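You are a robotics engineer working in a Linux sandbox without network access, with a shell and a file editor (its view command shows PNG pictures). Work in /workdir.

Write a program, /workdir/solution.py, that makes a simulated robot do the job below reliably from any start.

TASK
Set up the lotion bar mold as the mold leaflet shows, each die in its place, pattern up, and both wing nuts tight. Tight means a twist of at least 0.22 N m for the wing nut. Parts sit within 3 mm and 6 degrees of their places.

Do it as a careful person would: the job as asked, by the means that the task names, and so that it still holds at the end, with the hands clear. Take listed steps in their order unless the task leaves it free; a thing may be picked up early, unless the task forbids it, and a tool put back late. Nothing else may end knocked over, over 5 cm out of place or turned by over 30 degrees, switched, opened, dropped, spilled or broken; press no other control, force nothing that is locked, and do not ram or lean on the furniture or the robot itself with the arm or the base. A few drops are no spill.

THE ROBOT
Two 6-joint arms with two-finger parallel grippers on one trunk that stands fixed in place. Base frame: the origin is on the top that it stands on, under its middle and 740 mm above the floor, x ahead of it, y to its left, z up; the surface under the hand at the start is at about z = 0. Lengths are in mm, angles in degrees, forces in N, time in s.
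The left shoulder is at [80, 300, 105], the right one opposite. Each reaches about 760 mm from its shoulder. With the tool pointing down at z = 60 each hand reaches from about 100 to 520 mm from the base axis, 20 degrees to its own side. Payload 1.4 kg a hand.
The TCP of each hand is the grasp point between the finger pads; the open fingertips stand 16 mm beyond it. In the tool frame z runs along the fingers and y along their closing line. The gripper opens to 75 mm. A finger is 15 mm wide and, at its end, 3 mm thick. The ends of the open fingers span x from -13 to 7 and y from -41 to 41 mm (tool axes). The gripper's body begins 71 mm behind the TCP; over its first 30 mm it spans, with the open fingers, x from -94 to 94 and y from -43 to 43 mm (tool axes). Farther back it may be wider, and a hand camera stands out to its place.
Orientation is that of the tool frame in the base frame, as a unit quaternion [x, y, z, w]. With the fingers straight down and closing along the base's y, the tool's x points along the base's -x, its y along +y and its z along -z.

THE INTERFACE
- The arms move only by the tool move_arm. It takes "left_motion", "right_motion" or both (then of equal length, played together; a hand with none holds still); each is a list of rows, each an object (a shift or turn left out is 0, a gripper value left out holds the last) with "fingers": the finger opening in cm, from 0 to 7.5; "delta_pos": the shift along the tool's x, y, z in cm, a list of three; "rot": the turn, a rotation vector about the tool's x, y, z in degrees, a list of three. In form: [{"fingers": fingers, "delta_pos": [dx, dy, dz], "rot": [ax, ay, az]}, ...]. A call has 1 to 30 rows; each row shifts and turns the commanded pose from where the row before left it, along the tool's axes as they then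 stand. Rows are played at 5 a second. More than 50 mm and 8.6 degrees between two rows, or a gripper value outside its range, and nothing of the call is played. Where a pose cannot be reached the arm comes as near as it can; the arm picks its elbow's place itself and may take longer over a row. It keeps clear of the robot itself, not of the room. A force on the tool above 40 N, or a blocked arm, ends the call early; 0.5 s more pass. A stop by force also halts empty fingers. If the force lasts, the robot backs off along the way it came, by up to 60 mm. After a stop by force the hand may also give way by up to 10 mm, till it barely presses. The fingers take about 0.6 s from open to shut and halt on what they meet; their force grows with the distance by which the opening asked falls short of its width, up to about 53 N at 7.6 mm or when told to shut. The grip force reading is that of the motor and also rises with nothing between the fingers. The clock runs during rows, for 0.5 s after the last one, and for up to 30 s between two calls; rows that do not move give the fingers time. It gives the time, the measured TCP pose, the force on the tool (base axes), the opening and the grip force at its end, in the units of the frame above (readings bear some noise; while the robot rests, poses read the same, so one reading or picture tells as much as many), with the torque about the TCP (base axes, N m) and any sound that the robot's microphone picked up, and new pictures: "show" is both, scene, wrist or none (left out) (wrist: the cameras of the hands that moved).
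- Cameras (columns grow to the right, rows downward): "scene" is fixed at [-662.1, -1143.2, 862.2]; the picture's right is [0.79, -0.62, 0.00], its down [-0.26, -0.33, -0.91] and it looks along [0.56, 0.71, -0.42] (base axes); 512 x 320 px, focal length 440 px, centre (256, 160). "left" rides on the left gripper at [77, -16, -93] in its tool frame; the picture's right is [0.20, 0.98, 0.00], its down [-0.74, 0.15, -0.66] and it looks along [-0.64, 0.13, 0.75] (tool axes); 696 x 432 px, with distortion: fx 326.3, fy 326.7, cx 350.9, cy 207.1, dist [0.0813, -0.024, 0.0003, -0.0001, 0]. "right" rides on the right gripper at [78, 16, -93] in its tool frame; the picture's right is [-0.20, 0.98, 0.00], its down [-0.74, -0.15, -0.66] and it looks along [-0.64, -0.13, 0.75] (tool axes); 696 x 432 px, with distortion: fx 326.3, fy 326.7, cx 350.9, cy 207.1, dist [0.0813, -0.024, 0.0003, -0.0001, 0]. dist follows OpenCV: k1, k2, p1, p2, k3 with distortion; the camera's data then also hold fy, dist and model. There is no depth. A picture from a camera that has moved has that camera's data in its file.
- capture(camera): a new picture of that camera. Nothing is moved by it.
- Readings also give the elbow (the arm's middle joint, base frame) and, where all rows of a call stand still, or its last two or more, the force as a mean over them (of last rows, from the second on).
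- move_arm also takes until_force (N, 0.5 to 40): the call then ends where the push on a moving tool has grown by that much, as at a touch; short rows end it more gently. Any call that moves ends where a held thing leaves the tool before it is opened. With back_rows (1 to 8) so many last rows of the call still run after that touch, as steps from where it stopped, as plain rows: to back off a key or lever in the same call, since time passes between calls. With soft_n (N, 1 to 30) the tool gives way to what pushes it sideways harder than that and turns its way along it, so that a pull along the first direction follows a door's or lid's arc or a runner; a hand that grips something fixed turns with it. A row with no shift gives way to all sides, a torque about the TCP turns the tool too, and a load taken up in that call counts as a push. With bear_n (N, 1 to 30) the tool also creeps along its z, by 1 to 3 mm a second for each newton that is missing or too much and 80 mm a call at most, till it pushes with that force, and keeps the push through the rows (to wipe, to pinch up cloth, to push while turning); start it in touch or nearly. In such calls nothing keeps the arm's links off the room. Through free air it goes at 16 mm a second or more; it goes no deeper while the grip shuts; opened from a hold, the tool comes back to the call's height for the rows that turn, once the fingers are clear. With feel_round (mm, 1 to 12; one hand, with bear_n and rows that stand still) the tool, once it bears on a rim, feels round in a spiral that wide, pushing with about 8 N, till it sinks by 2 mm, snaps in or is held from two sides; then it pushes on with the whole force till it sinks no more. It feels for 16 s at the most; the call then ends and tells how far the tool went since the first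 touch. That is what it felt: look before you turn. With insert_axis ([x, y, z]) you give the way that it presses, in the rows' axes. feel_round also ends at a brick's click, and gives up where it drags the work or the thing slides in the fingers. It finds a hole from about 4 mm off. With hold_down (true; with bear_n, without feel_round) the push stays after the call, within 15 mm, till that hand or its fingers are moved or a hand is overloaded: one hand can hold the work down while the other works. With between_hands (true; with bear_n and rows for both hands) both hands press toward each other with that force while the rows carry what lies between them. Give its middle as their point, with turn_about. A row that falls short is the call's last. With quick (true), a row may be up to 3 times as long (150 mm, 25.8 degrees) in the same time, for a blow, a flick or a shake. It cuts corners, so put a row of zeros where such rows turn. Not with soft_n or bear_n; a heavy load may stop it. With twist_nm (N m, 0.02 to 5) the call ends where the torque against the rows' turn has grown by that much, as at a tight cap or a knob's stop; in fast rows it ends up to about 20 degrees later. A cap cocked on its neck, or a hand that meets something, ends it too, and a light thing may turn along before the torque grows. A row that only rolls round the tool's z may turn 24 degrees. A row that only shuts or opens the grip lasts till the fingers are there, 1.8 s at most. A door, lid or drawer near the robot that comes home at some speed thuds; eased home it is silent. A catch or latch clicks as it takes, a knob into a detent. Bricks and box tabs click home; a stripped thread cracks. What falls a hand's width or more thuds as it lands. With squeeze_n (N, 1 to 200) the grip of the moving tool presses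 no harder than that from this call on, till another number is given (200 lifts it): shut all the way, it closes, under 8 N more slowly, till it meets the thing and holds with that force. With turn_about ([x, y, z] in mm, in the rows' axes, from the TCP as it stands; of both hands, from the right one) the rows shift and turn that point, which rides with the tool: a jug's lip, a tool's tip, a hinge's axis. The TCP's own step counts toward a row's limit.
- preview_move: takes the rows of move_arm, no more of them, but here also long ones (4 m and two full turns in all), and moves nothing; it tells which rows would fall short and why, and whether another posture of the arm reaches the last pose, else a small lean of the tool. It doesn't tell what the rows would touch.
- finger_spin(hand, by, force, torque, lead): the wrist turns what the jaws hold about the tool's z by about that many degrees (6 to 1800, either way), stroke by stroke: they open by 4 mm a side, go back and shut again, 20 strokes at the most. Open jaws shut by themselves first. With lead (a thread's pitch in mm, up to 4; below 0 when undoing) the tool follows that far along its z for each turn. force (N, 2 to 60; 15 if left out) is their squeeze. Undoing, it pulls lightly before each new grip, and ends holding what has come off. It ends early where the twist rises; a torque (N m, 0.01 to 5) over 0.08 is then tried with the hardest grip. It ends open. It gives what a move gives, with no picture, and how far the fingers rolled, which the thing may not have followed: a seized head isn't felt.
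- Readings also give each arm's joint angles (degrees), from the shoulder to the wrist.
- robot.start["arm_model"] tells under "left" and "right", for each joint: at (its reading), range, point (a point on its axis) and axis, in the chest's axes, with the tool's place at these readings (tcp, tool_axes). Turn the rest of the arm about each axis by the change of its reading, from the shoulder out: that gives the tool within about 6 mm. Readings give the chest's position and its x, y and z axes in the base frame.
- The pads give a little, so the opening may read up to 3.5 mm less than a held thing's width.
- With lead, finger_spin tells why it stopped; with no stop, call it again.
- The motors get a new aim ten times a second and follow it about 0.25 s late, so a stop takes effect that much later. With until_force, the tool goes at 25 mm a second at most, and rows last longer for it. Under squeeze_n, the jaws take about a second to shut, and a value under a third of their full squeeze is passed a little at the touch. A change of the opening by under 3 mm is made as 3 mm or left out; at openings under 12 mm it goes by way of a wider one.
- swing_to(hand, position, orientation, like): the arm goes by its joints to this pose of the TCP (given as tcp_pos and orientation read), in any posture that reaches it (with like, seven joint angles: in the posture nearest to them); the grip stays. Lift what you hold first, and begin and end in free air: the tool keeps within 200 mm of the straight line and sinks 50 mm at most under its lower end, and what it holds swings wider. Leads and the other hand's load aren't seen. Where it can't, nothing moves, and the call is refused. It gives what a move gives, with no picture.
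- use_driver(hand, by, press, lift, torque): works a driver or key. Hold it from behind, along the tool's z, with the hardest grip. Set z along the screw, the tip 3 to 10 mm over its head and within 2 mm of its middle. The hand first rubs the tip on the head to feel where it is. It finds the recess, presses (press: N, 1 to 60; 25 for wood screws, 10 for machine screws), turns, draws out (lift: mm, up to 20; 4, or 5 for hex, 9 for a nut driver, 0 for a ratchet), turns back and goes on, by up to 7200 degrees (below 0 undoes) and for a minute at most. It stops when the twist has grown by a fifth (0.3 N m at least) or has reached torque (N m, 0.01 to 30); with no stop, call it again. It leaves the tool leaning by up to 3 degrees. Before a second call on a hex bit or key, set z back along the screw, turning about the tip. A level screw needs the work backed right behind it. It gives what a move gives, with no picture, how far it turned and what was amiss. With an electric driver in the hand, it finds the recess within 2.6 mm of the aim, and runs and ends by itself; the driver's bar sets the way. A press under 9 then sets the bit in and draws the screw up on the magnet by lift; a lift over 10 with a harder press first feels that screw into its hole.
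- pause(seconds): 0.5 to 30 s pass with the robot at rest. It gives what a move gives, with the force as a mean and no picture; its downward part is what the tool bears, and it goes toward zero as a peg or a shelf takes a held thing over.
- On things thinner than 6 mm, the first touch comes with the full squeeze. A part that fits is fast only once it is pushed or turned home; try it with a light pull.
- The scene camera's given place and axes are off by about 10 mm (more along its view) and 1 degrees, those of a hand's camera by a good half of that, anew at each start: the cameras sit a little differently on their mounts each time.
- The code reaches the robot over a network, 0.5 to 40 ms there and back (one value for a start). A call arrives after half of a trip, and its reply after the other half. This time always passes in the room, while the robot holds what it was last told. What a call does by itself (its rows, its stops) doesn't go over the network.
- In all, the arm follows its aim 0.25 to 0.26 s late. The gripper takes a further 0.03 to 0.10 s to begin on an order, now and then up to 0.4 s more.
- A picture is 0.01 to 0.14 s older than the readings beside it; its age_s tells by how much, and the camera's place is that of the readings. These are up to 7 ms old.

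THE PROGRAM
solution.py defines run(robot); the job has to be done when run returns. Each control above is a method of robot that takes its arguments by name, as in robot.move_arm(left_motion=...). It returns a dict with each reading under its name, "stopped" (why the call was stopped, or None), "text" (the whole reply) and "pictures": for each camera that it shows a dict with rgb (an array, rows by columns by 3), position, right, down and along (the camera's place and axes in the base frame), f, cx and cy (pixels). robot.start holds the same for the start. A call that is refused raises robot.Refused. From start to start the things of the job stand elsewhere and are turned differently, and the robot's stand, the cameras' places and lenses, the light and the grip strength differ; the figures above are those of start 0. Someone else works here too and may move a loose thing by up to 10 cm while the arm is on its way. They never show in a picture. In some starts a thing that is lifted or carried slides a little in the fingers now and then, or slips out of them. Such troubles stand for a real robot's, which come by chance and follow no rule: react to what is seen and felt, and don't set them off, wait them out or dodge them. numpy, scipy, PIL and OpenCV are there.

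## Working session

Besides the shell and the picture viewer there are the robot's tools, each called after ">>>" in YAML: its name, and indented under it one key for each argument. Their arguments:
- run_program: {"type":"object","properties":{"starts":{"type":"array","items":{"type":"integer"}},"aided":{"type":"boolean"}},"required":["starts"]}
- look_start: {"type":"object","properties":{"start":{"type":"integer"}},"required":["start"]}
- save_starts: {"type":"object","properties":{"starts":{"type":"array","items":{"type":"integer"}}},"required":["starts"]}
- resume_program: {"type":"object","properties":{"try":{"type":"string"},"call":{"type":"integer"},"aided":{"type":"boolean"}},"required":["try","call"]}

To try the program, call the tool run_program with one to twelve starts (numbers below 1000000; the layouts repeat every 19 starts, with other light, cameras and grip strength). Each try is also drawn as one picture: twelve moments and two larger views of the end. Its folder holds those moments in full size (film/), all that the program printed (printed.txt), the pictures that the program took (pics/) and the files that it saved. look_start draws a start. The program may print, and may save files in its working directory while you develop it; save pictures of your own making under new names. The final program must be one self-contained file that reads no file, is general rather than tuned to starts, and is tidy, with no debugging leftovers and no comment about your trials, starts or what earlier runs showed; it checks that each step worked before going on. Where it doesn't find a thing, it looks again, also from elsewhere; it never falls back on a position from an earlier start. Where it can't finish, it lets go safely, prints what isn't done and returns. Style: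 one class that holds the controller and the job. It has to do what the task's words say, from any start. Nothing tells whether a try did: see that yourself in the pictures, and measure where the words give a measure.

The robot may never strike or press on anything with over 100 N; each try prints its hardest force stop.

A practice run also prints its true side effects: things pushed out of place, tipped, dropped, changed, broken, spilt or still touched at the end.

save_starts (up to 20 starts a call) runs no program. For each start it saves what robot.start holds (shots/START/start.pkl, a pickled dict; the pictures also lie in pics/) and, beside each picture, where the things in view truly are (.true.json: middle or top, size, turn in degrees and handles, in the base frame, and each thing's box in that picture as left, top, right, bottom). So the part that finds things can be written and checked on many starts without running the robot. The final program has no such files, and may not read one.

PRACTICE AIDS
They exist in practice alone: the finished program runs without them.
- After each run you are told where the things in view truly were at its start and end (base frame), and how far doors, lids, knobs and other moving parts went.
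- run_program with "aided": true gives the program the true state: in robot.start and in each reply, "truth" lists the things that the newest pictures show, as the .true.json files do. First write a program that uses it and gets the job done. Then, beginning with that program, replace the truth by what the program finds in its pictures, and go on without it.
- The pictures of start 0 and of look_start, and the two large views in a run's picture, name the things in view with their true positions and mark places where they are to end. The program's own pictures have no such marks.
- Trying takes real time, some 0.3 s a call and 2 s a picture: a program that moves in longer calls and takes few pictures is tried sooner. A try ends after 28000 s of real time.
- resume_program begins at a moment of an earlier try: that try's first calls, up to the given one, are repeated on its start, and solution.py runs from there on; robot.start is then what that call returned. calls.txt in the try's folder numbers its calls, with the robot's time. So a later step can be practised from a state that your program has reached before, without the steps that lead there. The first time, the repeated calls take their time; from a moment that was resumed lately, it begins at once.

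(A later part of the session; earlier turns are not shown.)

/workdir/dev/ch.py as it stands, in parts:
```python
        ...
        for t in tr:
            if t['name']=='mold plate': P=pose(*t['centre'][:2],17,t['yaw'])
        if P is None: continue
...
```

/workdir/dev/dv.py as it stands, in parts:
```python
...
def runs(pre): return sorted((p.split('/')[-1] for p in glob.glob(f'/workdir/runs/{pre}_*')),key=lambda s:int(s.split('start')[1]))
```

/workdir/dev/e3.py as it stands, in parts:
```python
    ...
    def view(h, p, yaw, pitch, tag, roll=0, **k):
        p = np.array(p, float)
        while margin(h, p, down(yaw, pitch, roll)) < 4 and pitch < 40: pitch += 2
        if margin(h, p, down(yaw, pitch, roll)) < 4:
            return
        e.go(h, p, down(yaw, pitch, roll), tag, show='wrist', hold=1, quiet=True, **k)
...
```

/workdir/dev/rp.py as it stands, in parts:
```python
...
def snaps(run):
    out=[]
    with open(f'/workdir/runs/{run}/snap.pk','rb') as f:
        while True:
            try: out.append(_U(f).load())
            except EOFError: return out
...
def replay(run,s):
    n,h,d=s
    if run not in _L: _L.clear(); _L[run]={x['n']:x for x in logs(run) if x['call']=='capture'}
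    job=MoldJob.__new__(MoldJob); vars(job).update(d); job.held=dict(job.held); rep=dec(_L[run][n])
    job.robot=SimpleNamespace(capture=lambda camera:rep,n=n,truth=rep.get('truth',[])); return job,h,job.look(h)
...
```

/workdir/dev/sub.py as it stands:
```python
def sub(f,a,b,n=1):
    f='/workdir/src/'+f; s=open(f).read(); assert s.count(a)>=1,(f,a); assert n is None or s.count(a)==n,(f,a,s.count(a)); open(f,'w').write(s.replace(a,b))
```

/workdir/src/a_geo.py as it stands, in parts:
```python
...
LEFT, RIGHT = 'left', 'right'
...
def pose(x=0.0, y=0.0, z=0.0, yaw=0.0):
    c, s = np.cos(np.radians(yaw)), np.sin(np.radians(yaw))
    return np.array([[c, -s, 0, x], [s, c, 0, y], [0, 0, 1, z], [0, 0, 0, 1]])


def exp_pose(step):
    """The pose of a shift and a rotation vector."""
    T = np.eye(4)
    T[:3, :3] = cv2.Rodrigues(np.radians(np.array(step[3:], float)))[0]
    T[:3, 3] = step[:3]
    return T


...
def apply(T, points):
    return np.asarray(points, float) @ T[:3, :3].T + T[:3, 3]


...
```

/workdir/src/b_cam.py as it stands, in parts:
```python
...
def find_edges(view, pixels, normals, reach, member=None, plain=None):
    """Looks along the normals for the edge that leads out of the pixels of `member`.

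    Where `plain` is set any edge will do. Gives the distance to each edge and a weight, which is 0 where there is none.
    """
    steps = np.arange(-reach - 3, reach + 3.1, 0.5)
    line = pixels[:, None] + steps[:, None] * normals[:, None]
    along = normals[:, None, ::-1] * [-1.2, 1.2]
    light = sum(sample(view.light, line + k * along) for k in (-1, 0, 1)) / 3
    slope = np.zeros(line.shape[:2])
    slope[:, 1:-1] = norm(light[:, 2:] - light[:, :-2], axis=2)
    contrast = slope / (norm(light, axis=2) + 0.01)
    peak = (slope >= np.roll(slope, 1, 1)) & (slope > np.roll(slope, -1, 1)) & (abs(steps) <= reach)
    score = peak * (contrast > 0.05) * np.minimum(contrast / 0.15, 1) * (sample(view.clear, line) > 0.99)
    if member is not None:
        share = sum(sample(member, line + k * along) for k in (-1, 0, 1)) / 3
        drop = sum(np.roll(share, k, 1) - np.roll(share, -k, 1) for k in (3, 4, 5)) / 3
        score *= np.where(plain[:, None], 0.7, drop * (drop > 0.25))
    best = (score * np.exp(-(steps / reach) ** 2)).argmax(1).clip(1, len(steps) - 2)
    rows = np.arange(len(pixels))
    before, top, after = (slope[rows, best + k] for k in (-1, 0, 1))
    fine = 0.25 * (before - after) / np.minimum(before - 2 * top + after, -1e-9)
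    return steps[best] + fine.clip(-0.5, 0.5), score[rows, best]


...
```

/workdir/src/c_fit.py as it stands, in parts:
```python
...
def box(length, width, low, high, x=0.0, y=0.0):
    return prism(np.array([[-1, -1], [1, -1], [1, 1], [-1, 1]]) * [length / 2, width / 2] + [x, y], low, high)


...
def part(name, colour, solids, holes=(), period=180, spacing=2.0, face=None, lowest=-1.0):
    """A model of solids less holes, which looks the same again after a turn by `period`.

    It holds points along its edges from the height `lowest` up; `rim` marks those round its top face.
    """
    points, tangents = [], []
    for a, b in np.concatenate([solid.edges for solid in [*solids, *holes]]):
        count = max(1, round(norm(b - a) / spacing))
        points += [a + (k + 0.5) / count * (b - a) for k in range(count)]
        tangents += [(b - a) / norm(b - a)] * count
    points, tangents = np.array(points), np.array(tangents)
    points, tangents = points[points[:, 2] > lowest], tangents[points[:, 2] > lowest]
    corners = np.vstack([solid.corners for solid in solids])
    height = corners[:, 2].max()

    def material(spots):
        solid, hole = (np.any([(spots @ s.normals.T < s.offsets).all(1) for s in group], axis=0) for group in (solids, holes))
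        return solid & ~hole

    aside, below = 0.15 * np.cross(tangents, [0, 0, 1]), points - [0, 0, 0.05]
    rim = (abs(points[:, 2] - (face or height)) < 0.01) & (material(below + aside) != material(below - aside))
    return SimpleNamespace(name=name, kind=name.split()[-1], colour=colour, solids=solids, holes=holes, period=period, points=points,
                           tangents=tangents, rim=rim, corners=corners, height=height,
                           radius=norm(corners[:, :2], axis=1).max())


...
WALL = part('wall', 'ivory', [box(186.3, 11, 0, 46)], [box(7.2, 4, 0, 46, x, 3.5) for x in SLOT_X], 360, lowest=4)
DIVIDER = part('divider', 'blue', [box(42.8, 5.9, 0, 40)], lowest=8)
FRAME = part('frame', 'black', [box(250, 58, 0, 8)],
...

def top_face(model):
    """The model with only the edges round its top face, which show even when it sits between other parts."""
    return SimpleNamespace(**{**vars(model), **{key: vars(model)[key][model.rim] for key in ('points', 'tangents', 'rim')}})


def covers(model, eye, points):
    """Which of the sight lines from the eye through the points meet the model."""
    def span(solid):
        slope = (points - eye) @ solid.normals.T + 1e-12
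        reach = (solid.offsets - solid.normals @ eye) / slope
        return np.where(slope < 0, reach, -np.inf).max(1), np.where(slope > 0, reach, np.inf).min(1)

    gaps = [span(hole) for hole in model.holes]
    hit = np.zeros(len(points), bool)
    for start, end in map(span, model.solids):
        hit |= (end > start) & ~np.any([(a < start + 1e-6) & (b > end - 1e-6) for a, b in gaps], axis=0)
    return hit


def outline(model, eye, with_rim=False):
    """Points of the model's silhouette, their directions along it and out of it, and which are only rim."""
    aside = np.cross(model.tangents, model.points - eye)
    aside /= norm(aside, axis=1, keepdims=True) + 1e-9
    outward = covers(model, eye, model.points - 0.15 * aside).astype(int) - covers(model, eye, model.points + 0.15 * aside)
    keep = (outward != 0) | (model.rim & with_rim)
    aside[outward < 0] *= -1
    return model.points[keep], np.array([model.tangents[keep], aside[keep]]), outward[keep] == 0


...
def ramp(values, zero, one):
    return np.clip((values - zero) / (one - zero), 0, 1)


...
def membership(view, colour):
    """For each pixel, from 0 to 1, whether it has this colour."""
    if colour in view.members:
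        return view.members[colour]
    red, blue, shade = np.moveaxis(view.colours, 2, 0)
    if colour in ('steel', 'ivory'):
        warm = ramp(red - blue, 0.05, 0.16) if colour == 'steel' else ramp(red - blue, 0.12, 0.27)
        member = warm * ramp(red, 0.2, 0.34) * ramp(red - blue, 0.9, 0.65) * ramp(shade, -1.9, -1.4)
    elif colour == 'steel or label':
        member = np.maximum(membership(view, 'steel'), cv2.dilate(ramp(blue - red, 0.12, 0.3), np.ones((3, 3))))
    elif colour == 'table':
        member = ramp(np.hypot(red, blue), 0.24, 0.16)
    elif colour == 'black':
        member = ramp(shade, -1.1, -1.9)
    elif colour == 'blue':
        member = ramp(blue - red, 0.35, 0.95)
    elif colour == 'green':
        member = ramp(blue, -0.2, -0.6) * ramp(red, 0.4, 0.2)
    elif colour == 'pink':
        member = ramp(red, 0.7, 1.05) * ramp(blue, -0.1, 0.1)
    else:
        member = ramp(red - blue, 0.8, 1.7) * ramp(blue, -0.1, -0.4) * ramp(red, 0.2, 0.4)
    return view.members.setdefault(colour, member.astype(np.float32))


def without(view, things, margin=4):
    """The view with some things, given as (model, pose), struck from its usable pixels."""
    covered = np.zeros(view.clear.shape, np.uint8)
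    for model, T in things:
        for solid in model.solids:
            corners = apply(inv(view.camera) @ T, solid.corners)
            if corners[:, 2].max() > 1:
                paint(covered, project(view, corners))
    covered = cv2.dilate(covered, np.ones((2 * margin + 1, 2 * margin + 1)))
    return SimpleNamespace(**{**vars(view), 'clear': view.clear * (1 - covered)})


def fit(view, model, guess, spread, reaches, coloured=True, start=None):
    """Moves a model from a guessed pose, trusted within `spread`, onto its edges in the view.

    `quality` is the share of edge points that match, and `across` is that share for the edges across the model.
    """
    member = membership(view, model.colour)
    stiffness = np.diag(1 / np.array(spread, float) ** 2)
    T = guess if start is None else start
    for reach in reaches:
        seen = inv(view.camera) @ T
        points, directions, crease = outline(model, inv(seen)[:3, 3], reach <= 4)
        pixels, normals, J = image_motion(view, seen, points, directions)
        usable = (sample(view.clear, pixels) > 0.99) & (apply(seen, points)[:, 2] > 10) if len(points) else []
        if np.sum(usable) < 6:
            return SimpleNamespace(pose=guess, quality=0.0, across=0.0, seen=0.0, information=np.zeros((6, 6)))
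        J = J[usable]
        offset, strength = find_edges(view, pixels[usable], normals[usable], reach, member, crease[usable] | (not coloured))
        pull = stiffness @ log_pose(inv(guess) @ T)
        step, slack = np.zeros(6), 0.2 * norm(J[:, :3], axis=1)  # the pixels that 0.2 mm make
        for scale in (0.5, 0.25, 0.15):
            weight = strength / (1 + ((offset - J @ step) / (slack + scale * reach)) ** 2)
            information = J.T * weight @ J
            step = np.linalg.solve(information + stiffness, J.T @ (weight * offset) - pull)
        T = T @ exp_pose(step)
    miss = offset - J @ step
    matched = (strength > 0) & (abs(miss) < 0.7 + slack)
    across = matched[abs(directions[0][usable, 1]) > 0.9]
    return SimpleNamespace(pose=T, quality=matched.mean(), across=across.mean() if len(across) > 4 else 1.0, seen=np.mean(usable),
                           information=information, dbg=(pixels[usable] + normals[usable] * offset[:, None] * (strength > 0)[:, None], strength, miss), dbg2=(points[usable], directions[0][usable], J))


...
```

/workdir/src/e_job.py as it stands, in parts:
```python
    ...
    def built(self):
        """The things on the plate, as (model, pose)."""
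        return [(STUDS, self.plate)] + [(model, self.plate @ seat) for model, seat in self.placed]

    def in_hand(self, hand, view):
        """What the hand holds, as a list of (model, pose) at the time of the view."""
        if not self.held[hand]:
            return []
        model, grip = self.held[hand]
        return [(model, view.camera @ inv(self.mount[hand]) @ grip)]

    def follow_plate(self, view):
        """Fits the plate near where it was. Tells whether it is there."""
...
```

```bash
cd /workdir && cp -r src src_bak5 && cd dev && cat sub.py && grep -n "coloured" ../src/*.py | cut -c1-140 && python3 - <<'E'
from sub import sub
sub('c_fit.py','''    It holds points along its edges from the height `lowest` up; `rim` marks those round its top face.
''','''    It holds points along its edges; `rim` marks those round its top face. Below `lowest` its holder may hide it.
''')
sub('c_fit.py','''    points, tangents = points[points[:, 2] > lowest], tangents[points[:, 2] > lowest]
''','')
sub('c_fit.py','''corners=corners, height=height,
''','''corners=corners, height=height, lowest=lowest,
''')
sub('c_fit.py','''[box(42.8, 5.9, 0, 40)], lowest=8)''','''[box(42.8, 5.9, 0, 40)], spacing=1.2, lowest=8)''')
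sub('c_fit.py','''def covers(model, eye, points):
    """Which of the sight lines from the eye through the points meet the model."""''','''def covers(model, eye, points, within=np.inf):
    """Which of the sight lines from the eye through the points meet the model, within so many times their length."""''')
sub('c_fit.py','''        hit |= (end > start) & ~np.any(''','''        hit |= (end > start) & (start < within) & ~np.any(''')
sub('c_fit.py','''    keep = (outward != 0) | (model.rim & with_rim)
''','''    keep = ((outward != 0) | (model.rim & with_rim)) & (model.points[:, 2] > model.lowest)
''')
sub('c_fit.py','''def top_face(model):
    """The model with only the edges round its top face, which show even when it sits between other parts."""
    return SimpleNamespace(**{**vars(model), **{key: vars(model)[key][model.rim] for key in ('points', 'tangents', 'rim')}})
''','''def altered(thing, **changes):
    return SimpleNamespace(**{**vars(thing), **changes})


def top_face(model):
    """The model with only the edges round its top face, which show even when it sits between other parts."""
    return altered(model, **{key: vars(model)[key][model.rim] for key in ('points', 'tangents', 'rim')})
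''')
sub('c_fit.py','''    return SimpleNamespace(**{**vars(view), 'clear': view.clear * (1 - covered)})''','''    return altered(view, clear=view.clear * (1 - covered))''')
sub('c_fit.py','''def fit(view, model, guess, spread, reaches, coloured=True, start=None):
    """Moves a model from a guessed pose, trusted within `spread`, onto its edges in the view.

    `quality` is the share of edge points that match, and `across` is that share for the edges across the model.
    """''','''def fit(view, model, guess, spread, reaches, start=None, colourless=0.0, sideways=(0, 1, 0), around=()):
    """Moves a model from a guessed pose, trusted within `spread`, onto its edges in the view.

    Edges where its colour does not end count by `colourless`. Things `around` it, as (model, pose), may hide it.
    `quality` is the share of edge points that match, and `across` is that share for the edges that run `sideways`.
    """''')
sub('c_fit.py','''        if np.sum(usable) < 6:
            return SimpleNamespace(pose=guess, quality=0.0, across=0.0, seen=0.0, information''','''        for other, place in around if len(points) else ():
            usable &= ~covers(other, (inv(place) @ view.camera)[:3, 3], apply(inv(place) @ T, points), 1.01)
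        if np.sum(usable) < 6:
            return SimpleNamespace(pose=guess, quality=0.0, across=0.0, hits=0, seen=0.0, information''')
sub('c_fit.py','''reach, member, crease[usable] | (not coloured))''','''reach, member, np.where(crease[usable], 0.7, colourless))''')
sub('c_fit.py','''    across = matched[abs(directions[0][usable, 1]) > 0.9]
    return SimpleNamespace(pose=T, quality=matched.mean(), across=across.mean() if len(across) > 4 else 1.0, seen''','''    across = matched[abs(directions[0][usable] @ sideways) > 0.9]
    return SimpleNamespace(pose=T, quality=matched.mean(), across=across.mean() if len(across) > 3 else 1.0, hits=matched.sum(), seen''')
sub('b_cam.py','''    Where `plain` is set any edge will do. Gives''','''    Any other edge counts by `plain`. Gives''')
sub('b_cam.py','''        score *= np.where(plain[:, None], 0.7, drop * (drop > 0.25))''','''        score *= np.maximum(plain[:, None], drop * (drop > 0.25) * (plain[:, None] < 0.7))''')
sub('c_fit.py','''    if colour in ('steel', 'ivory'):
        warm = ramp(red - blue, 0.05, 0.16) if colour == 'steel' else ramp(red - blue, 0.12, 0.27)
        member = warm * ramp(red, 0.2, 0.34) * ramp(red - blue, 0.9, 0.65) * ramp(shade, -1.9, -1.4)
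    elif colour == 'steel or label':
        member = np.maximum(membership(view, 'steel'), cv2.dilate(ramp(blue - red, 0.12, 0.3), np.ones((3, 3))))
''','''    pale = ramp(red - blue, 0.9, 0.65) * ramp(shade, -1.9, -1.4)
    if colour == 'steel':
        member = pale * ramp(red - blue, 0, 0.09) * ramp(red, 0.25, 0.38)
    elif colour == 'steel or label':
        member = np.maximum(pale * ramp(red - blue, 0.05, 0.16) * ramp(red, 0.2, 0.34),
                            cv2.dilate(ramp(blue - red, 0.12, 0.3), np.ones((3, 3))))
    elif colour == 'ivory':
        member = pale * ramp(red - blue, 0.12, 0.27) * ramp(red, 0.2, 0.34)
''')
E
cat > h1.py <<'E'
# sequential replay of the held fit, against truth.  h1.py kind runs...
from rp import *
import sys
def new_refit(self,hand,view):
    model, grip = self.held[hand]
    tool = view.camera @ inv(self.mount[hand])
    axes = np.abs(grip[:3, :3]).round().T
    spread = np.r_[axes @ SP[:3], axes @ SP[3:]]
    m=altered(model,lowest=-1)
    def attempt(x,z,pitch,reaches): return fit(view, m, tool @ exp_pose([x, 0, z, 0, pitch, 0]) @ grip, spread, reaches, colourless=CL, sideways=grip[1,:3], around=self.built())
    best=attempt(0,0,0,[4,3,2,2]); best.s=''
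    if best.across<0.6:
        best.s='?'
        first=best
        for x,z,pitch in sorted(product((0,-2.5,2.5),(0,3,-3,6),(0,-4,4)),key=norm)[1:]:
            o=attempt(x,z,pitch,[4,3,2]); o.s=f'S{x,z,pitch}'
            if o.quality>.6 and o.quality+o.across>best.quality+best.across+.08 and o.hits>=.9*first.hits: best=o
            if best.quality>.88 and best.across>.85: break
    if best.quality>.5: self.held[hand]=model,inv(tool)@best.pose
    return best
SP=eval(os.environ.get('SP','[1.5,.4,.8,.5,1,.7]')); CL=float(os.environ.get('CL',.45)); VERB=int(os.environ.get('V',0))
say=lambda *a:None
kind=sys.argv[1]; allres=[]
for run in sum((runs(p) if '_' not in p else [p] for p in sys.argv[2:]),[]):
    S=snaps(run); cur=None; res=[]; ns=0; qs=[]; cnt=0
    for s in S:
        n,h,d=s
        if not d['held'][h] or d['held'][h][0].kind!=kind or h!=LEFT: cur=None if not d['held'][LEFT] else cur; cnt=0 if cur is None else cnt; continue
        cnt+=1
        if cnt>11: continue
        job,h,v=replay(run,s); old=job.held[h]
        if cur is not None: job.held[h]=cur
        b=new_refit(job,h,v); cur=job.held[h]; ns+=b.s!=''; qs.append((b.quality,b.across))
        if job.follow_plate(v):
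            tr=job.robot.truth; pl=[t for t in tr if t['name']=='mold plate']
            m=cur[0]; est=inv(job.plate)@job.in_hand(h,v)[0][1]
            if not pl: continue
            P=pose(*pl[0]['centre'][:2],17,pl[0]['yaw']); c=apply(est,[0,0,m.height/2])
            ts=[t for t in tr if kind in t['name'] and 'tray' not in t['name']]
            if not ts: continue
            t=min(ts,key=lambda t:norm(apply(inv(P),t['centre'])-c)); e=c-apply(inv(P),t['centre'])
            tl=np.degrees(np.arccos(min(1,abs(est[2,2]))))
            res.append([*e,tl-t['tilt']])
            if VERB: print(n,round(b.quality,2),round(b.across,2),b.s,np.array(res[-1]).round(1),t['tilt'])
    if res:
        r=np.array(res); allres+=res; print(run,len(r),'sought',ns,'q',np.percentile(qs,[5,50],axis=0).T.ravel(),'mean',r.mean(0).round(1),'max',abs(r).max(0).round(1))
r=np.array(allres); print('rms',np.sqrt((r**2).mean(0)),'p95',np.percentile(abs(r),95,axis=0))
E
for k in wall divider; do echo $k; python3 h1.py $k 033; done
```

```text
def sub(f,a,b,n=1):
    f='/workdir/src/'+f; s=open(f).read(); assert s.count(a)>=1,(f,a); assert n is None or s.count(a)==n,(f,a,s.count(a)); open(f,'w').write(s.replace(a,b))
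../src/c_fit.py:159:def fit(view, model, guess, spread, reaches, coloured=True, start=None):
../src/c_fit.py:175:        offset, strength = find_edges(view, pixels[usable], normals[usable], reach, member, crease[usable] | (not colour
wall
   plate 0.0 0.0 0.0 [ 0.    0.    0.09 -0.12  0.12 -0.  ]
   plate 0.0 0.0 0.0 [ 0.    0.    0.09 -0.12  0.12 -0.  ]
   plate 1.0 1.0 0.26 [ 2.3   0.49  0.41 -0.06  0.29  0.08]
   plate 1.0 1.0 0.33 [ 0.69 -0.61 -0.25 -0.04 -0.03  0.07]
   plate 1.0 1.0 0.32 [-1.38  0.27 -0.56 -0.02  0.05 -0.24]
   plate 1.0 1.0 0.32 [ 0.13 -0.36  0.44  0.02 -0.05 -0.03]
   plate 1.0 1.0 0.32 [ 0.16 -0.49  0.12  0.01  0.04  0.03]
   plate 1.0 1.0 0.31 [ 0.34  0.26 -0.16 -0.   -0.04  0.05]
   plate 1.0 1.0 0.31 [ 0.47  0.28 -0.32 -0.01  0.05  0.13]
   plate 0.0 0.0 0.0 [ 0.    0.   -0.38  0.   -0.13 -0.  ]
   plate 0.0 0.0 0.0 [ 0.    0.   -0.38  0.   -0.13 -0.  ]
   plate 1.0 1.0 0.4 [-1.51  0.16 -0.73  0.04 -0.19  0.22]
   plate 1.0 1.0 0.44 [-1.16 -0.85  0.15  0.01 -0.08 -0.21]
   plate 0.99 1.0 0.28 [ 0.72  0.62 -0.61 -0.01 -0.06  0.23]
   plate 1.0 1.0 0.44 [-0.63 -0.23  0.5   0.01  0.05 -0.18]
   plate 1.0 1.0 0.4 [ 0.83 -0.25  0.12 -0.01 -0.06  0.09]
   plate 1.0 1.0 0.38 [-0.67  0.12  0.1   0.    0.13 -0.02]
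   plate 1.0 1.0 0.41 [-0.93 -0.52 -0.48  0.01 -0.04 -0.13]
033_start19 14 sought 1 q [0.88 0.93 0.79 0.94] mean [ 0.  -0.3 -1.6  0.1] max [1.3 1.4 2.8 1.7]
   plate 0.0 0.0 0.0 [ 0.   -0.   -0.09 -0.01 -0.33  0.  ]
   plate 0.0 0.0 0.0 [ 0.   -0.   -0.09 -0.01 -0.33  0.  ]
   plate 1.0 1.0 0.29 [ 0.39 -0.24 -0.66 -0.01 -0.07  0.05]
   plate 1.0 1.0 0.34 [-0.71  0.11  0.21  0.    0.   -0.2 ]
   plate 1.0 1.0 0.33 [ 0.    0.28 -0.58 -0.03  0.06  0.02]
   plate 1.0 1.0 0.33 [ 0.73 -0.26  0.77  0.03 -0.09  0.13]
   plate 1.0 1.0 0.35 [ 0.8  -0.13 -0.3  -0.    0.11  0.16]
   plate 1.0 1.0 0.33 [ 0.39  0.35 -0.29 -0.01 -0.13  0.06]
   plate 1.0 1.0 0.33 [ 0.29 -0.28 -0.16 -0.01  0.1   0.01]
   plate 0.0 0.0 0.0 [-0.   -0.    0.02  0.02 -0.3  -0.  ]
   plate 0.0 0.0 0.0 [-0.   -0.    0.02  0.02 -0.3  -0.  ]
   plate 1.0 1.0 0.44 [-3.75 -0.22 -0.22  0.06 -0.19 -0.05]
   plate 0.99 1.0 0.27 [ 1.1   0.24 -0.48 -0.01 -0.06  0.16]
   plate 0.97 1.0 0.24 [-0.7   0.54 -1.33  0.05 -0.18 -0.05]
   plate 0.99 1.0 0.44 [-0.44 -0.34  1.44 -0.02  0.23 -0.17]
   plate 1.0 1.0 0.33 [ 1.22 -0.31 -0.02 -0.03 -0.07  0.02]
   plate 1.0 1.0 0.36 [-0.16 -0.25  0.38  0.    0.12  0.11]
   plate 0.98 1.0 0.28 [-0.34  0.23 -0.6  -0.01 -0.08 -0.09]
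033_start21 14 sought 1 q [0.86 0.95 0.87 0.94] mean [ 0.5  0.5 -1.4 -0.1] max [2.5 1.1 2.9 0.7]
   plate 0.0 0.0 0.0 [ 0.    0.    0.94 -0.05  0.09 -0.  ]
   plate 0.0 0.0 0.0 [ 0.    0.    0.94 -0.05  0.09 -0.  ]
   plate 1.0 1.0 0.22 [-0.12  1.03  0.12 -0.11  0.1   0.04]
   plate 1.0 1.0 0.28 [ 0.77  0.67 -0.13 -0.   -0.01 -0.15]
   plate 1.0 1.0 0.31 [-0.45 -0.33 -0.47  0.03  0.19  0.22]
   plate 0.99 0.8 0.28 [ 0.73 -0.05  0.54  0.01 -0.06 -0.01]
   plate 1.0 1.0 0.33 [-0.61  0.64 -0.11 -0.02 -0.08 -0.16]
   plate 1.0 1.0 0.31 [ 0.46 -0.14  0.23  0.04 -0.02  0.06]
   plate 0.99 1.0 0.31 [ 0.59 -0.21 -1.12 -0.03  0.1  -0.04]
   plate 0.92 0.9 0.07 [-1.54 -0.28  0.61  0.06  0.05 -0.36]
   plate 1.0 1.0 0.14 [ 0.    0.27  0.47  0.08  0.08 -0.22]
   plate 0.98 1.0 0.11 [-0.    0.6   0.01  0.   -0.01 -0.16]
   plate 1.0 1.0 0.11 [ 0.   -0.75 -0.27  0.04  0.09  0.21]
   plate 1.0 1.0 0.12 [-0.    0.57  0.15 -0.02 -0.05 -0.13]
   plate 0.98 1.0 0.12 [ 0.    0.27 -0.1   0.01  0.04 -0.04]
   plate 1.0 1.0 0.11 [-0.   -0.4   0.28 -0.04 -0.09  0.06]
   plate 1.0 1.0 0.11 [ 0.   -0.12 -0.33  0.04  0.12 -0.05]
033_start23 15 sought 0 q [0.87 0.95 0.83 1.  ] mean [-0.5 -0.5 -1.2  0.1] max [2.7 1.5 2.3 0.6]
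   plate 0.0 0.0 0.0 [ 0.   -0.   -0.36 -0.07 -0.07  0.  ]
   plate 0.0 0.0 0.0 [ 0.   -0.   -0.36 -0.07 -0.07  0.  ]
   plate 1.0 1.0 0.3 [ 0.33  1.17 -0.38 -0.05  0.03 -0.11]
   plate 1.0 1.0 0.39 [ 1.47  0.08  0.02 -0.01  0.03  0.19]
   plate 1.0 1.0 0.38 [-0.1  -0.12 -0.7  -0.03  0.1   0.07]
   plate 1.0 1.0 0.33 [-0.49 -0.12  0.54  0.03 -0.06 -0.09]
   plate 1.0 1.0 0.39 [ 0.01  0.03 -0.1  -0.01  0.03  0.04]
   plate 1.0 1.0 0.38 [-0.46  0.21 -0.19 -0.04 -0.17 -0.13]
   plate 1.0 1.0 0.38 [ 0.53 -0.02 -0.67 -0.02  0.04  0.09]
   plate 1.0 1.0 0.38 [ 0.23  0.38 -0.37 -0.02 -0.02  0.03]
   plate 1.0 1.0 0.38 [ 0.22  0.15 -0.45 -0.    0.11  0.06]
   plate 0.0 0.0 0.0 [ 0.   -0.   -0.01 -0.03 -0.07  0.  ]
   plate 0.0 0.0 0.0 [ 0.   -0.   -0.01 -0.03 -0.07  0.  ]
   plate 1.0 1.0 0.42 [-1.17 -1.01 -0.57  0.04 -0.02  0.04]
   plate 0.99 0.75 0.47 [ 1.66 -0.22  0.03 -0.   -0.05  0.25]
   plate 0.98 0.75 0.36 [-0.34  0.63 -1.11 -0.01 -0.16  0.02]
   plate 1.0 1.0 0.47 [ 0.39 -0.51  1.17  0.02  0.18 -0.03]
   plate 1.0 1.0 0.47 [-1.1  -0.44  0.12 -0.   -0.07 -0.25]
   plate 0.99 0.75 0.47 [-0.9   0.12 -0.22 -0.    0.11  0.03]
   plate 0.99 0.75 0.44 [-0.52  0.35 -0.66  0.   -0.09 -0.02]
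033_start24 16 sought 0 q [0.87 0.93 0.81 0.97] mean [-0.5  0.  -1.3  0.1] max [2.5 0.6 2.3 0.8]
   plate 0.0 0.0 0.0 [ 0.    0.    0.32 -0.06  0.07 -0.  ]
   plate 0.0 0.0 0.0 [ 0.    0.    0.32 -0.06  0.07 -0.  ]
   plate 1.0 1.0 0.27 [ 1.46  0.5  -0.3  -0.12 -0.04  0.09]
   plate 1.0 1.0 0.32 [ 0.72 -0.11  0.51  0.03  0.04  0.12]
   plate 1.0 1.0 0.36 [ 0.01 -0.3  -0.35 -0.03 -0.02  0.03]
   plate 1.0 1.0 0.31 [-0.34  0.17  0.39  0.03 -0.02 -0.07]
   plate 1.0 1.0 0.36 [-0.3   0.11 -0.19  0.    0.13  0.08]
   plate 1.0 1.0 0.36 [ 0.97 -0.24 -0.07 -0.02 -0.17  0.08]
   plate 1.0 1.0 0.36 [-0.16  1.09 -2.01 -0.07  0.16  0.06]
   plate 1.0 1.0 0.36 [ 0.33  1.13 -2.   -0.07  0.15  0.09]
   plate 0.58 0.5 0.35 [ 1.85 -1.    4.28  0.19 -0.15 -0.11]
   plate 1.0 1.0 0.35 [-0.07  1.91 -1.99 -0.1   0.19  0.08]
   plate 0.99 1.0 0.71 [-1.7  -2.65  6.3   0.19 -0.27 -0.42]
   plate 0.0 0.0 0.0 [ 0.    0.    0.14 -0.06  0.14 -0.  ]
   plate 0.0 0.0 0.0 [ 0.    0.    0.14 -0.06  0.14 -0.  ]
   plate 1.0 1.0 0.39 [ 0.22  0.29 -0.37 -0.01  0.11  0.25]
   plate 1.0 1.0 0.44 [ 0.02 -0.12 -0.11  0.01 -0.07  0.01]
   plate 1.0 1.0 0.3 [-0.34  0.15 -0.7  -0.02 -0.09 -0.  ]
   plate 1.0 1.0 0.44 [-0.32 -0.45  0.78  0.02  0.12 -0.12]
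   plate 1.0 1.0 0.4 [-0.1  -0.03  0.03 -0.   -0.07 -0.17]
   plate 1.0 1.0 0.43 [-0.43 -0.05 -0.14  0.01  0.13  0.14]
   plate 1.0 1.0 0.29 [-0.84  0.36 -1.07 -0.04 -0.14 -0.13]
033_start25 17 sought 0 q [0.9  0.95 0.88 0.94] mean [-0.5  0.1 -1.8  0.3] max [2.  1.  3.5 1.8]
   plate 0.0 0.0 0.0 [-0.    0.   -0.3   0.04  0.01  0.  ]
   plate 0.0 0.0 0.0 [-0.    0.   -0.3   0.04  0.01  0.  ]
   plate 1.0 1.0 0.27 [ 2.56 -0.36 -0.66  0.06  0.23 -0.17]
   plate 0.99 1.0 0.35 [ 0.55  0.33 -0.19 -0.03  0.02 -0.04]
   plate 1.0 1.0 0.32 [-0.27 -0.02 -0.17 -0.01  0.06 -0.07]
   plate 0.99 1.0 0.34 [-0.44  0.22  0.53  0.02 -0.05  0.09]
   plate 1.0 1.0 0.35 [-0.25 -0.03 -0.12  0.01  0.07  0.04]
   plate 1.0 1.0 0.33 [ 1.31 -0.2   0.04 -0.01 -0.15 -0.1 ]
   plate 1.0 1.0 0.33 [ 0.04 -2.19 -3.31 -0.1   0.34  0.05]
   plate 1.0 1.0 0.33 [-0.51 -1.49 -2.65 -0.07  0.31  0.1 ]
   plate 1.0 1.0 0.33 [ 0.12  3.33  4.72  0.13 -0.44 -0.13]
   plate 1.0 1.0 0.74 [-2.02 -1.66  1.29 -0.04 -0.33  0.31]
   plate 0.0 0.0 0.0 [-0.   -0.    0.12  0.05 -0.22 -0.  ]
   plate 0.0 0.0 0.0 [-0.   -0.    0.12  0.05 -0.22 -0.  ]
   plate 1.0 1.0 0.45 [-1.73 -1.89 -0.1   0.07 -0.38 -0.1 ]
   plate 1.0 1.0 0.29 [-0.69  0.27  0.09 -0.    0.02  0.08]
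   plate 1.0 1.0 0.29 [-0.91 -0.1  -0.71  0.03 -0.08  0.19]
   plate 1.0 1.0 0.3 [ 0.05  0.25  0.78 -0.03  0.11 -0.06]
   plate 1.0 1.0 0.36 [ 1.39 -0.05 -0.37  0.02 -0.12 -0.05]
   plate 1.0 1.0 0.36 [-0.75  0.23  0.2   0.02  0.09 -0.01]
   plate 1.0 1.0 0.37 [-0.98 -0.22 -1.31  0.03 -0.19  0.2 ]
033_start26 17 sought 0 q [0.82 0.91 0.82 1.  ] mean [ 0.1 -0.1 -0.7  0.1] max [1.7 0.9 2.5 0.7]
rms [1.18 0.52 1.6  0.52] p95 [2.   1.05 2.74 0.94]
divider
   plate 0.0 0.0 0.0 [-0.   -0.   -0.06 -0.05  0.14 -0.  ]
   plate 0.0 0.0 0.0 [-0.   -0.   -0.06 -0.05  0.14 -0.  ]
   plate 1.0 1.0 0.31 [ 2.22  1.24  0.06 -0.06  0.14  0.1 ]
   plate 1.0 1.0 0.33 [ 0.02  0.   -0.24  0.02  0.05 -0.  ]
   plate 1.0 1.0 0.32 [-0.19 -0.01  0.34 -0.05 -0.02 -0.01]
   plate 1.0 1.0 0.32 [-0.67 -0.28 -0.16  0.03 -0.   -0.09]
   plate 1.0 1.0 0.3 [-0.01 -0.47 -0.04  0.01  0.02 -0.08]
   plate 1.0 1.0 0.29 [ 0.88  0.41 -0.55  0.07  0.03  0.19]
   plate 1.0 1.0 0.32 [-0.15  0.62  0.46 -0.06 -0.05 -0.01]
   plate 1.0 1.0 0.33 [-0.27  0.33  0.41 -0.05 -0.02 -0.03]
   plate 1.0 1.0 0.32 [-0.19 -0.04 -0.15  0.02  0.02  0.02]
   plate 1.0 1.0 0.32 [ 0.61  0.04 -0.01  0.   -0.01  0.  ]
   plate 1.0 1.0 0.1 [ 0.04 -3.2   0.13 -0.01  0.03 -0.16]
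   plate 1.0 1.0 0.34 [ 1.24 -0.87  0.4  -0.03 -0.02  0.12]
   plate 1.0 1.0 0.32 [-0.36 -0.33 -0.25  0.04 -0.   -0.05]
   plate 1.0 1.0 0.32 [-0.23  0.15 -0.11  0.    0.08  0.  ]
   plate 1.0 1.0 0.32 [ 0.27  0.36  0.16 -0.   -0.06 -0.02]
   plate 1.0 1.0 0.28 [-0.57 -0.87 -0.5   0.07  0.06 -0.06]
   plate 1.0 1.0 0.11 [ 1.53 -3.01  0.61 -0.08 -0.12  0.04]
   plate 1.0 1.0 0.28 [ 1.24  0.23  0.46 -0.08 -0.16  0.18]
   plate 1.0 1.0 0.3 [ 0.84  0.16  0.21  0.06 -0.05  0.09]
   plate 0.99 1.0 0.3 [ 0.24 -0.18 -0.01 -0.01  0.01  0.03]
   plate 1.0 1.0 0.3 [-0.02 -0.43 -0.14  0.    0.02 -0.02]
   plate 1.0 1.0 0.31 [-0.39 -0.42 -0.52  0.05 -0.   -0.1 ]
   plate 1.0 1.0 0.11 [ 0.39 -2.26 -0.42 -0.02 -0.    0.04]
   plate 1.0 1.0 0.25 [ 0.57  0.83 -0.17 -0.04 -0.    0.15]
   plate 1.0 1.0 0.25 [ 0.09 -0.03  0.03  0.04  0.03  0.08]
   plate 1.0 1.0 0.26 [ 0.09 -0.44 -0.02 -0.06 -0.03  0.05]
   plate 1.0 1.0 0.26 [-0.01  0.14 -0.06  0.02 -0.   -0.07]
   plate 1.0 1.0 0.23 [-0.81 -0.97 -0.33  0.    0.06 -0.14]
033_start19 28 sought 3 q [0.7 1.  1.  1. ] mean [0.1 0.1 0.2 0.1] max [0.8 3.7 1.2 3.6]
   plate 0.0 0.0 0.08 [-0.   -0.    0.64  0.02 -0.33 -0.  ]
   plate 1.0 1.0 0.06 [ 5.02 -0.    0.67  0.02 -0.33 -0.03]
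   plate 1.0 1.0 0.32 [ 0.23  1.46  0.41  0.04 -0.18 -0.09]
   plate 1.0 1.0 0.33 [-0.14 -0.06 -0.08 -0.02  0.05 -0.07]
   plate 1.0 1.0 0.32 [-0.25  0.4   0.08 -0.   -0.03 -0.03]
   plate 1.0 1.0 0.32 [ 0.31 -0.28  0.22 -0.05  0.01  0.06]
   plate 1.0 1.0 0.32 [ 1.   -0.39  0.06 -0.01  0.01  0.15]
   plate 1.0 1.0 0.33 [-0.86  0.3  -0.27  0.05  0.04 -0.19]
   plate 1.0 1.0 0.33 [-0.08  0.22  0.34 -0.05 -0.05  0.04]
   plate 1.0 1.0 0.34 [-0.13 -0.   -0.76  0.12  0.05 -0.03]
   plate 1.0 1.0 0.33 [ 0.74 -0.3  -0.13  0.02  0.03  0.1 ]
   plate 1.0 1.0 0.33 [ 0.39  0.3   0.11 -0.01 -0.01  0.11]
   plate 0.0 0.0 0.08 [-0.   -0.    0.48  0.05 -0.11 -0.  ]
   plate 1.0 1.0 0.07 [ 4.43 -0.    0.49  0.05 -0.11 -0.08]
   plate 0.98 0.95 0.34 [-0.35  0.6   0.14  0.04  0.04 -0.22]
   plate 1.0 1.0 0.33 [ 0.08  0.   -0.03  0.02  0.04  0.07]
   plate 1.0 1.0 0.33 [-0.57  0.1   0.15 -0.03  0.   -0.09]
   plate 1.0 1.0 0.32 [ 0.18 -0.14 -0.01 -0.01  0.04  0.02]
   plate 1.0 1.0 0.29 [ 1.46 -0.38  0.09 -0.04  0.02  0.22]
   plate 1.0 1.0 0.29 [-0.8   0.39 -0.2   0.07  0.01 -0.07]
   plate 0.0 0.0 0.09 [-0.01 -0.    1.19  0.02 -0.44 -0.  ]
   plate 1.0 1.0 0.07 [ 6.69 -0.    1.24  0.01 -0.44  0.24]
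   plate 1.0 1.0 0.31 [ 1.74 -0.64  0.81  0.03 -0.35  0.14]
   plate 0.99 0.97 0.3 [ 1.65 -0.13  0.59 -0.06 -0.01  0.24]
   plate 0.99 1.0 0.3 [-0.65  0.16 -0.4   0.01  0.04 -0.08]
   plate 0.98 0.94 0.3 [-0.41 -0.15  0.05  0.02  0.   -0.1 ]
   plate 0.98 0.94 0.31 [-0.2   0.08  0.44  0.02  0.02 -0.07]
   plate 1.0 1.0 0.06 [ 2.93  0.   -0.02  0.03 -0.12 -0.2 ]
   plate 1.0 1.0 0.25 [-1.2  -0.17  0.02  0.06 -0.05 -0.08]
   plate 1.0 1.0 0.26 [-0.91 -0.54  0.35 -0.05  0.05 -0.21]
   plate 1.0 1.0 0.26 [-0.29  0.1  -0.32  0.06 -0.04 -0.01]
   plate 1.0 1.0 0.27 [ 0.8   0.02  0.52 -0.04  0.03  0.09]
   plate 1.0 1.0 0.22 [-0.56 -0.16 -0.7   0.02 -0.07 -0.03]
   plate 1.0 1.0 0.24 [ 0.58  0.25 -0.18  0.03  0.06  0.04]
   plate 0.99 0.97 0.25 [ 1.35  1.83 -1.64  0.01  0.14 -0.09]
   plate 0.98 0.96 0.12 [ 0.14 -0.54 -0.4   0.04 -0.03  0.11]
   plate 0.96 0.91 0.15 [-1.83  0.32 -0.02 -0.01 -0.   -0.34]
   plate 0.98 0.96 0.15 [ 0.46 -0.63  0.12 -0.04 -0.05  0.04]
   plate 0.98 0.96 0.16 [-0.17  0.84 -0.07  0.02  0.03 -0.04]
   plate 1.0 1.0 0.17 [ 0.43 -0.56  0.01 -0.03 -0.02 -0.03]
033_start21 37 sought 6 q [0.   0.98 0.   1.  ] mean [ 0.3 -0.1  0.4  0.5] max [1.1 2.7 2.3 4.6]
   plate 0.0 0.0 0.0 [ 0.    0.    0.03 -0.02  0.02 -0.  ]
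   plate 0.0 0.0 0.0 [ 0.    0.    0.03 -0.02  0.02 -0.  ]
   plate 1.0 1.0 0.16 [-0.62 -1.83 -0.06  0.   -0.02  0.37]
   plate 1.0 1.0 0.13 [-0.34  0.03  0.01  0.02  0.01  0.04]
   plate 0.79 1.0 0.17 [ 0.36 -1.39  0.01  0.04  0.1  -0.78]
   plate 1.0 1.0 0.14 [ 0.59  1.66  0.   -0.01 -0.1   0.36]
   plate 0.98 1.0 0.18 [-0.74  0.5  -0.25  0.02 -0.11  0.03]
   plate 0.0 0.0 0.0 [ 0.    0.    0.2  -0.05  0.01 -0.  ]
   plate 0.0 0.0 0.0 [ 0.    0.    0.2  -0.05  0.01 -0.  ]
   plate 1.0 1.0 0.28 [ 0.8  -0.15 -0.16 -0.01 -0.04 -0.21]
   plate 1.0 1.0 0.3 [ 0.64  0.18 -0.12  0.01 -0.   -0.21]
   plate 1.0 1.0 0.39 [-0.44 -0.37  0.14 -0.04  0.02  0.2 ]
   plate 0.96 1.0 0.36 [-0.47 -0.07 -0.1   0.04 -0.06  0.21]
   plate 0.99 1.0 0.28 [-0.24  0.89  0.08 -0.02 -0.19 -0.02]
   plate 0.0 0.0 0.0 [ 0.    0.    0.15 -0.03  0.12 -0.  ]
   plate 0.0 0.0 0.0 [ 0.    0.    0.15 -0.03  0.12 -0.  ]
   plate 1.0 1.0 0.5 [-0.02 -0.68 -0.34 -0.03  0.03  0.08]
   plate 1.0 1.0 0.38 [ 0.72  0.11  0.03 -0.07  0.03 -0.19]
   plate 1.0 1.0 0.51 [-0.04 -0.82  0.13 -0.04  0.04  0.08]
   plate 1.0 1.0 0.37 [-0.02  1.02 -0.05  0.02 -0.05 -0.06]
   plate 0.99 1.0 0.38 [-0.23  0.77 -0.47  0.1   0.21  0.07]
   plate 0.0 0.0 0.0 [ 0.   -0.    0.21  0.07  0.08  0.  ]
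   plate 0.0 0.0 0.0 [ 0.   -0.    0.21  0.07  0.08  0.  ]
   plate 1.0 1.0 0.58 [-0.76 -0.97 -0.27  0.08  0.02  0.14]
   plate 1.0 1.0 0.41 [-0.86  0.02  0.12 -0.03  0.07  0.1 ]
   plate 1.0 1.0 0.41 [ 0.19  0.03 -0.04 -0.01 -0.01 -0.02]
   plate 0.99 1.0 0.41 [ 0.44 -0.08  0.26 -0.05  0.08 -0.06]
   plate 1.0 1.0 0.36 [-0.34  0.73 -0.26  0.02  0.1   0.05]
033_start23 20 sought 0 q [0.9  0.96 1.   1.  ] mean [-0.6  0.5 -0.5 -0.2] max [1.2 1.2 1.3 1.7]
   plate 1.0 1.0 0.12 [ 0.7   0.62  0.39 -0.02 -0.1  -0.05]
   plate 1.0 1.0 0.34 [ 1.62  1.17  0.21 -0.   -0.06  0.28]
   plate 1.0 1.0 0.32 [-0.08 -0.27 -0.21  0.02  0.05  0.01]
   plate 1.0 1.0 0.33 [-0.66  0.42  0.33 -0.04 -0.06 -0.09]
   plate 1.0 1.0 0.32 [ 0.56 -0.42 -0.46  0.06  0.1   0.06]
   plate 1.0 1.0 0.29 [-0.47  0.04 -0.56  0.12  0.02 -0.06]
   plate 1.0 1.0 0.12 [ 1.43  0.63  1.27  0.04 -0.46  0.05]
   plate 0.99 0.97 0.32 [ 1.79  1.    1.5   0.02 -0.41  0.28]
   plate 1.0 1.0 0.33 [ 0.75  0.09 -0.26  0.05  0.02  0.1 ]
   plate 0.99 1.0 0.33 [-0.14  0.08 -0.24  0.02  0.01  0.01]
   plate 1.0 1.0 0.34 [-1.15 -0.2   0.14  0.04 -0.04 -0.29]
   plate 1.0 1.0 0.34 [ 0.49  0.08 -1.16  0.05  0.08  0.05]
   plate 1.0 1.0 0.12 [ 0.33 -0.56 -0.02 -0.08 -0.08 -0.06]
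   plate 1.0 1.0 0.27 [-0.05 -0.12 -0.01 -0.04 -0.    0.08]
   plate 1.0 1.0 0.3 [ 0.95  0.04  0.34 -0.04 -0.03  0.11]
   plate 1.0 1.0 0.28 [ 0.39  0.6  -0.41  0.08  0.02  0.03]
   plate 1.0 1.0 0.3 [-0.3  -0.56 -0.33 -0.03 -0.01 -0.06]
   plate 1.0 1.0 0.26 [-0.01 -0.08  0.23  0.01  0.1  -0.02]
   plate 1.0 1.0 0.12 [ 0.96  0.07  0.06 -0.1  -0.06  0.06]
   plate 1.0 1.0 0.18 [ 0.66  0.45  0.07 -0.13 -0.1   0.16]
   plate 1.0 1.0 0.18 [ 0.47 -0.3   0.04 -0.03 -0.03  0.06]
   plate 1.0 1.0 0.18 [-0.79  0.3  -0.1   0.03  0.04 -0.19]
   plate 1.0 1.0 0.19 [ 0.01  0.08 -0.05  0.01  0.02 -0.03]
   plate 1.0 1.0 0.21 [ 0.06 -0.25  0.09 -0.05 -0.05  0.14]
033_start24 24 sought 4 q [0.1  0.97 0.15 1.  ] mean [ 0.  -0.4  0.4  0.2] max [0.9 2.6 4.  1.7]
   plate 1.0 1.0 0.05 [ 1.04 -0.09  0.45 -0.01  0.06  0.03]
   plate 1.0 1.0 0.32 [ 1.53  1.3   0.71 -0.05  0.03  0.21]
   plate 1.0 1.0 0.3 [ 0.38 -0.39  0.01  0.03 -0.01 -0.01]
   plate 1.0 1.0 0.3 [-1.07  0.12  0.03 -0.01 -0.05 -0.17]
   plate 1.0 1.0 0.3 [-0.31 -0.36 -0.34  0.06  0.02 -0.07]
   plate 1.0 1.0 0.27 [ 0.2  -0.08 -0.42  0.06 -0.08  0.11]
   plate 0.0 0.0 0.0 [-0.01  0.    0.95 -0.03 -0.35  0.  ]
   plate 0.0 0.0 0.0 [-0.01  0.    0.95 -0.03 -0.35  0.  ]
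   plate 1.0 1.0 0.29 [ 0.91  1.05  1.3   0.   -0.38  0.27]
   plate 1.0 1.0 0.3 [ 0.17 -0.39 -0.09  0.04 -0.    0.01]
   plate 1.0 1.0 0.28 [-0.07  0.65  0.08  0.08  0.02  0.  ]
   plate 1.0 1.0 0.3 [ 0.21 -0.12 -0.27 -0.03  0.02 -0.01]
   plate 0.99 1.0 0.28 [-0.37 -0.81 -0.86  0.1   0.04 -0.1 ]
   plate 0.0 0.0 0.0 [-0.   -0.   -0.19 -0.11  0.04 -0.  ]
   plate 0.0 0.0 0.0 [-0.   -0.   -0.19 -0.11  0.04 -0.  ]
   plate 1.0 1.0 0.25 [ 0.5   0.56 -0.04 -0.08  0.02  0.13]
   plate 1.0 1.0 0.25 [ 0.12 -0.43  0.14 -0.01  0.02  0.09]
   plate 0.99 1.0 0.25 [ 0.24 -0.08  0.04  0.02  0.    0.01]
   plate 1.0 1.0 0.25 [ 0.08 -0.09 -0.45  0.03 -0.02 -0.06]
   plate 1.0 1.0 0.22 [-1.33 -0.27 -0.04  0.05  0.1  -0.07]
   plate 0.0 0.0 0.0 [ 0.   -0.   -0.01 -0.02 -0.    0.  ]
   plate 0.0 0.0 0.0 [ 0.   -0.   -0.01 -0.02 -0.    0.  ]
   plate 1.0 1.0 0.14 [ 0.52  0.22 -0.02 -0.05 -0.01  0.2 ]
   plate 1.0 1.0 0.15 [ 0.6   0.2  -0.06 -0.    0.01  0.05]
   plate 1.0 1.0 0.14 [-0.12  0.25  0.14 -0.03 -0.05  0.03]
   plate 0.98 1.0 0.15 [ 0.07 -0.3  -0.15  0.03  0.06 -0.01]
   plate 1.0 1.0 0.16 [-1.05 -0.39  0.08 -0.04 -0.04 -0.09]
033_start25 21 sought 4 q [0.13 0.97 0.12 1.  ] mean [-0.4 -0.5 -0.4 -0. ] max [0.9 1.8 2.7 0.7]
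   plate 0.0 0.0 0.0 [ 0.03  0.01 -3.65  0.1  -0.41 -0.  ]
   plate 0.0 0.0 0.0 [ 0.03  0.01 -3.65  0.1  -0.41 -0.  ]
   plate 1.0 1.0 0.24 [ 2.41 -0.28 -3.65  0.13 -0.42  0.02]
   plate 1.0 1.0 0.18 [-0.22  0.58  0.04  0.03  0.01  0.08]
   plate 1.0 1.0 0.16 [ 0.13  0.12 -0.06 -0.01 -0.02  0.02]
   plate 1.0 1.0 0.19 [ 0.34 -0.23 -0.01  0.01  0.01 -0.11]
   plate 1.0 1.0 0.24 [ 0.84 -0.23 -0.41  0.03 -0.16 -0.24]
   plate 1.0 1.0 0.06 [-0.42  1.89  0.04 -0.05 -0.01 -0.35]
   plate 1.0 1.0 0.35 [ 0.12 -0.32  0.41 -0.04 -0.06 -0.12]
   plate 1.0 1.0 0.35 [-0.01  0.11 -0.03  0.02  0.01 -0.03]
   plate 1.0 1.0 0.33 [ 0.03  0.14 -0.04 -0.02  0.01  0.03]
   plate 0.99 1.0 0.35 [ 0.72 -0.12 -0.29 -0.02 -0.   -0.16]
   plate 1.0 1.0 0.35 [ 0.38 -0.1  -0.15  0.   -0.01 -0.06]
   plate 1.0 1.0 0.35 [-0.26  0.02  0.05  0.01 -0.03  0.05]
   plate 1.0 1.0 0.35 [ 0.51 -0.04  0.08  0.01  0.01 -0.08]
   plate 1.0 1.0 0.35 [-0.66 -0.    0.1  -0.   -0.04  0.19]
   plate 1.0 1.0 0.36 [-0.01  0.21 -1.64 -0.22  0.04 -0.05]
   plate 1.0 1.0 0.52 [ 0.4  -1.81 -1.16 -0.25  0.03  0.02]
   plate 1.0 1.0 0.04 [-2.22  2.68 -0.36  0.15 -0.01  0.03]
   plate 0.99 0.96 0.47 [-2.06  0.13  0.21  0.09  0.09  0.23]
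   plate 0.99 0.97 0.42 [-0.1   0.57 -0.02 -0.   -0.07  0.04]
   plate 0.99 0.97 0.42 [-0.07 -0.04 -0.13  0.    0.01 -0.01]
   plate 0.99 0.95 0.43 [ 0.51  0.12 -0.15  0.01  0.03 -0.05]
   plate 0.98 0.97 0.45 [ 1.34  0.29 -1.16 -0.05  0.21 -0.2 ]
   plate 1.0 1.0 0.07 [-1.65  2.5  -0.36  0.07 -0.08 -0.1 ]
   plate 0.99 0.95 0.49 [-1.68 -0.01  0.4   0.01  0.01  0.16]
   plate 1.0 1.0 0.48 [-0.26  0.59  0.11  0.02  0.01 -0.01]
   plate 1.0 1.0 0.48 [ 0.03 -0.43 -0.22 -0.04  0.03 -0.02]
   plate 1.0 1.0 0.48 [ 0.45  0.21 -0.01  0.01 -0.01 -0.1 ]
   plate 0.99 0.97 0.41 [ 0.75  0.24 -1.04  0.03  0.13 -0.08]
033_start26 28 sought 5 q [0.   0.96 0.   1.  ] mean [ 0.1  0.2 -0.6 -0.3] max [0.7 3.9 2.3 1.8]
rms [0.48 0.95 0.91 0.83] p95 [0.89 1.89 1.74 1.03]
```

```bash
cd /workdir/dev && sed -i 's/^say=lambda \*a:None/import rp; rp.say=lambda *a:None/' h1.py && sed -i 's/round(b.across,2),b.s,/round(b.across,2),b.hits,round(b.seen,2),b.s,/' h1.py && V=1 python3 h1.py divider 033_start19 033_start24 | awk '{print}' | grep -v " 1.0 1.0 \| 0.9. 1.0 " | cut -c1-100 | head -30
```

```text
553 0.67 1.0 6 0.05 S(2.5, 0, 0) [-0.   2.4 -0.3 -0.8] 3
611 0.88 1.0 52 0.31  [ 0.3  0.1  0.8 -0.9] 1
615 0.75 1.0 6 0.04 S(2.5, 0, 4) [0.5 3.7 0.7 3.6] 1
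675 0.0 0.0 0 0.0 ? [ 0.7 -0.1 -0.5  0.6] 0
033_start19 28 sought 3 q [0.7 1.  1.  1. ] mean [0.1 0.1 0.2 0.1] max [0.8 3.7 1.2 3.6]
383 0.0 0.0 0 0.0 ? [ 0.3 -0.2 -0.2  1. ] 0
442 0.9 1.0 9 0.05 S(2.5, -3, 0) [-0.3  2.6  4.  -0.7] 1
502 0.88 1.0 44 0.26  [-0.  -0.4  0.1 -0.4] 1
504 0.67 1.0 4 0.03 S(2.5, -3, 0) [0.4 1.3 3.  0.7] 0
562 0.0 0.0 0 0.0 ? [ 0.2 -1.3 -1.4  0.4] 0
033_start24 24 sought 4 q [0.1  0.97 0.15 1.  ] mean [ 0.  -0.4  0.4  0.2] max [0.9 2.6 4.  1.7]
rms [0.36 0.97 0.93 0.82] p95 [0.71 2.08 1.35 1.14]
```

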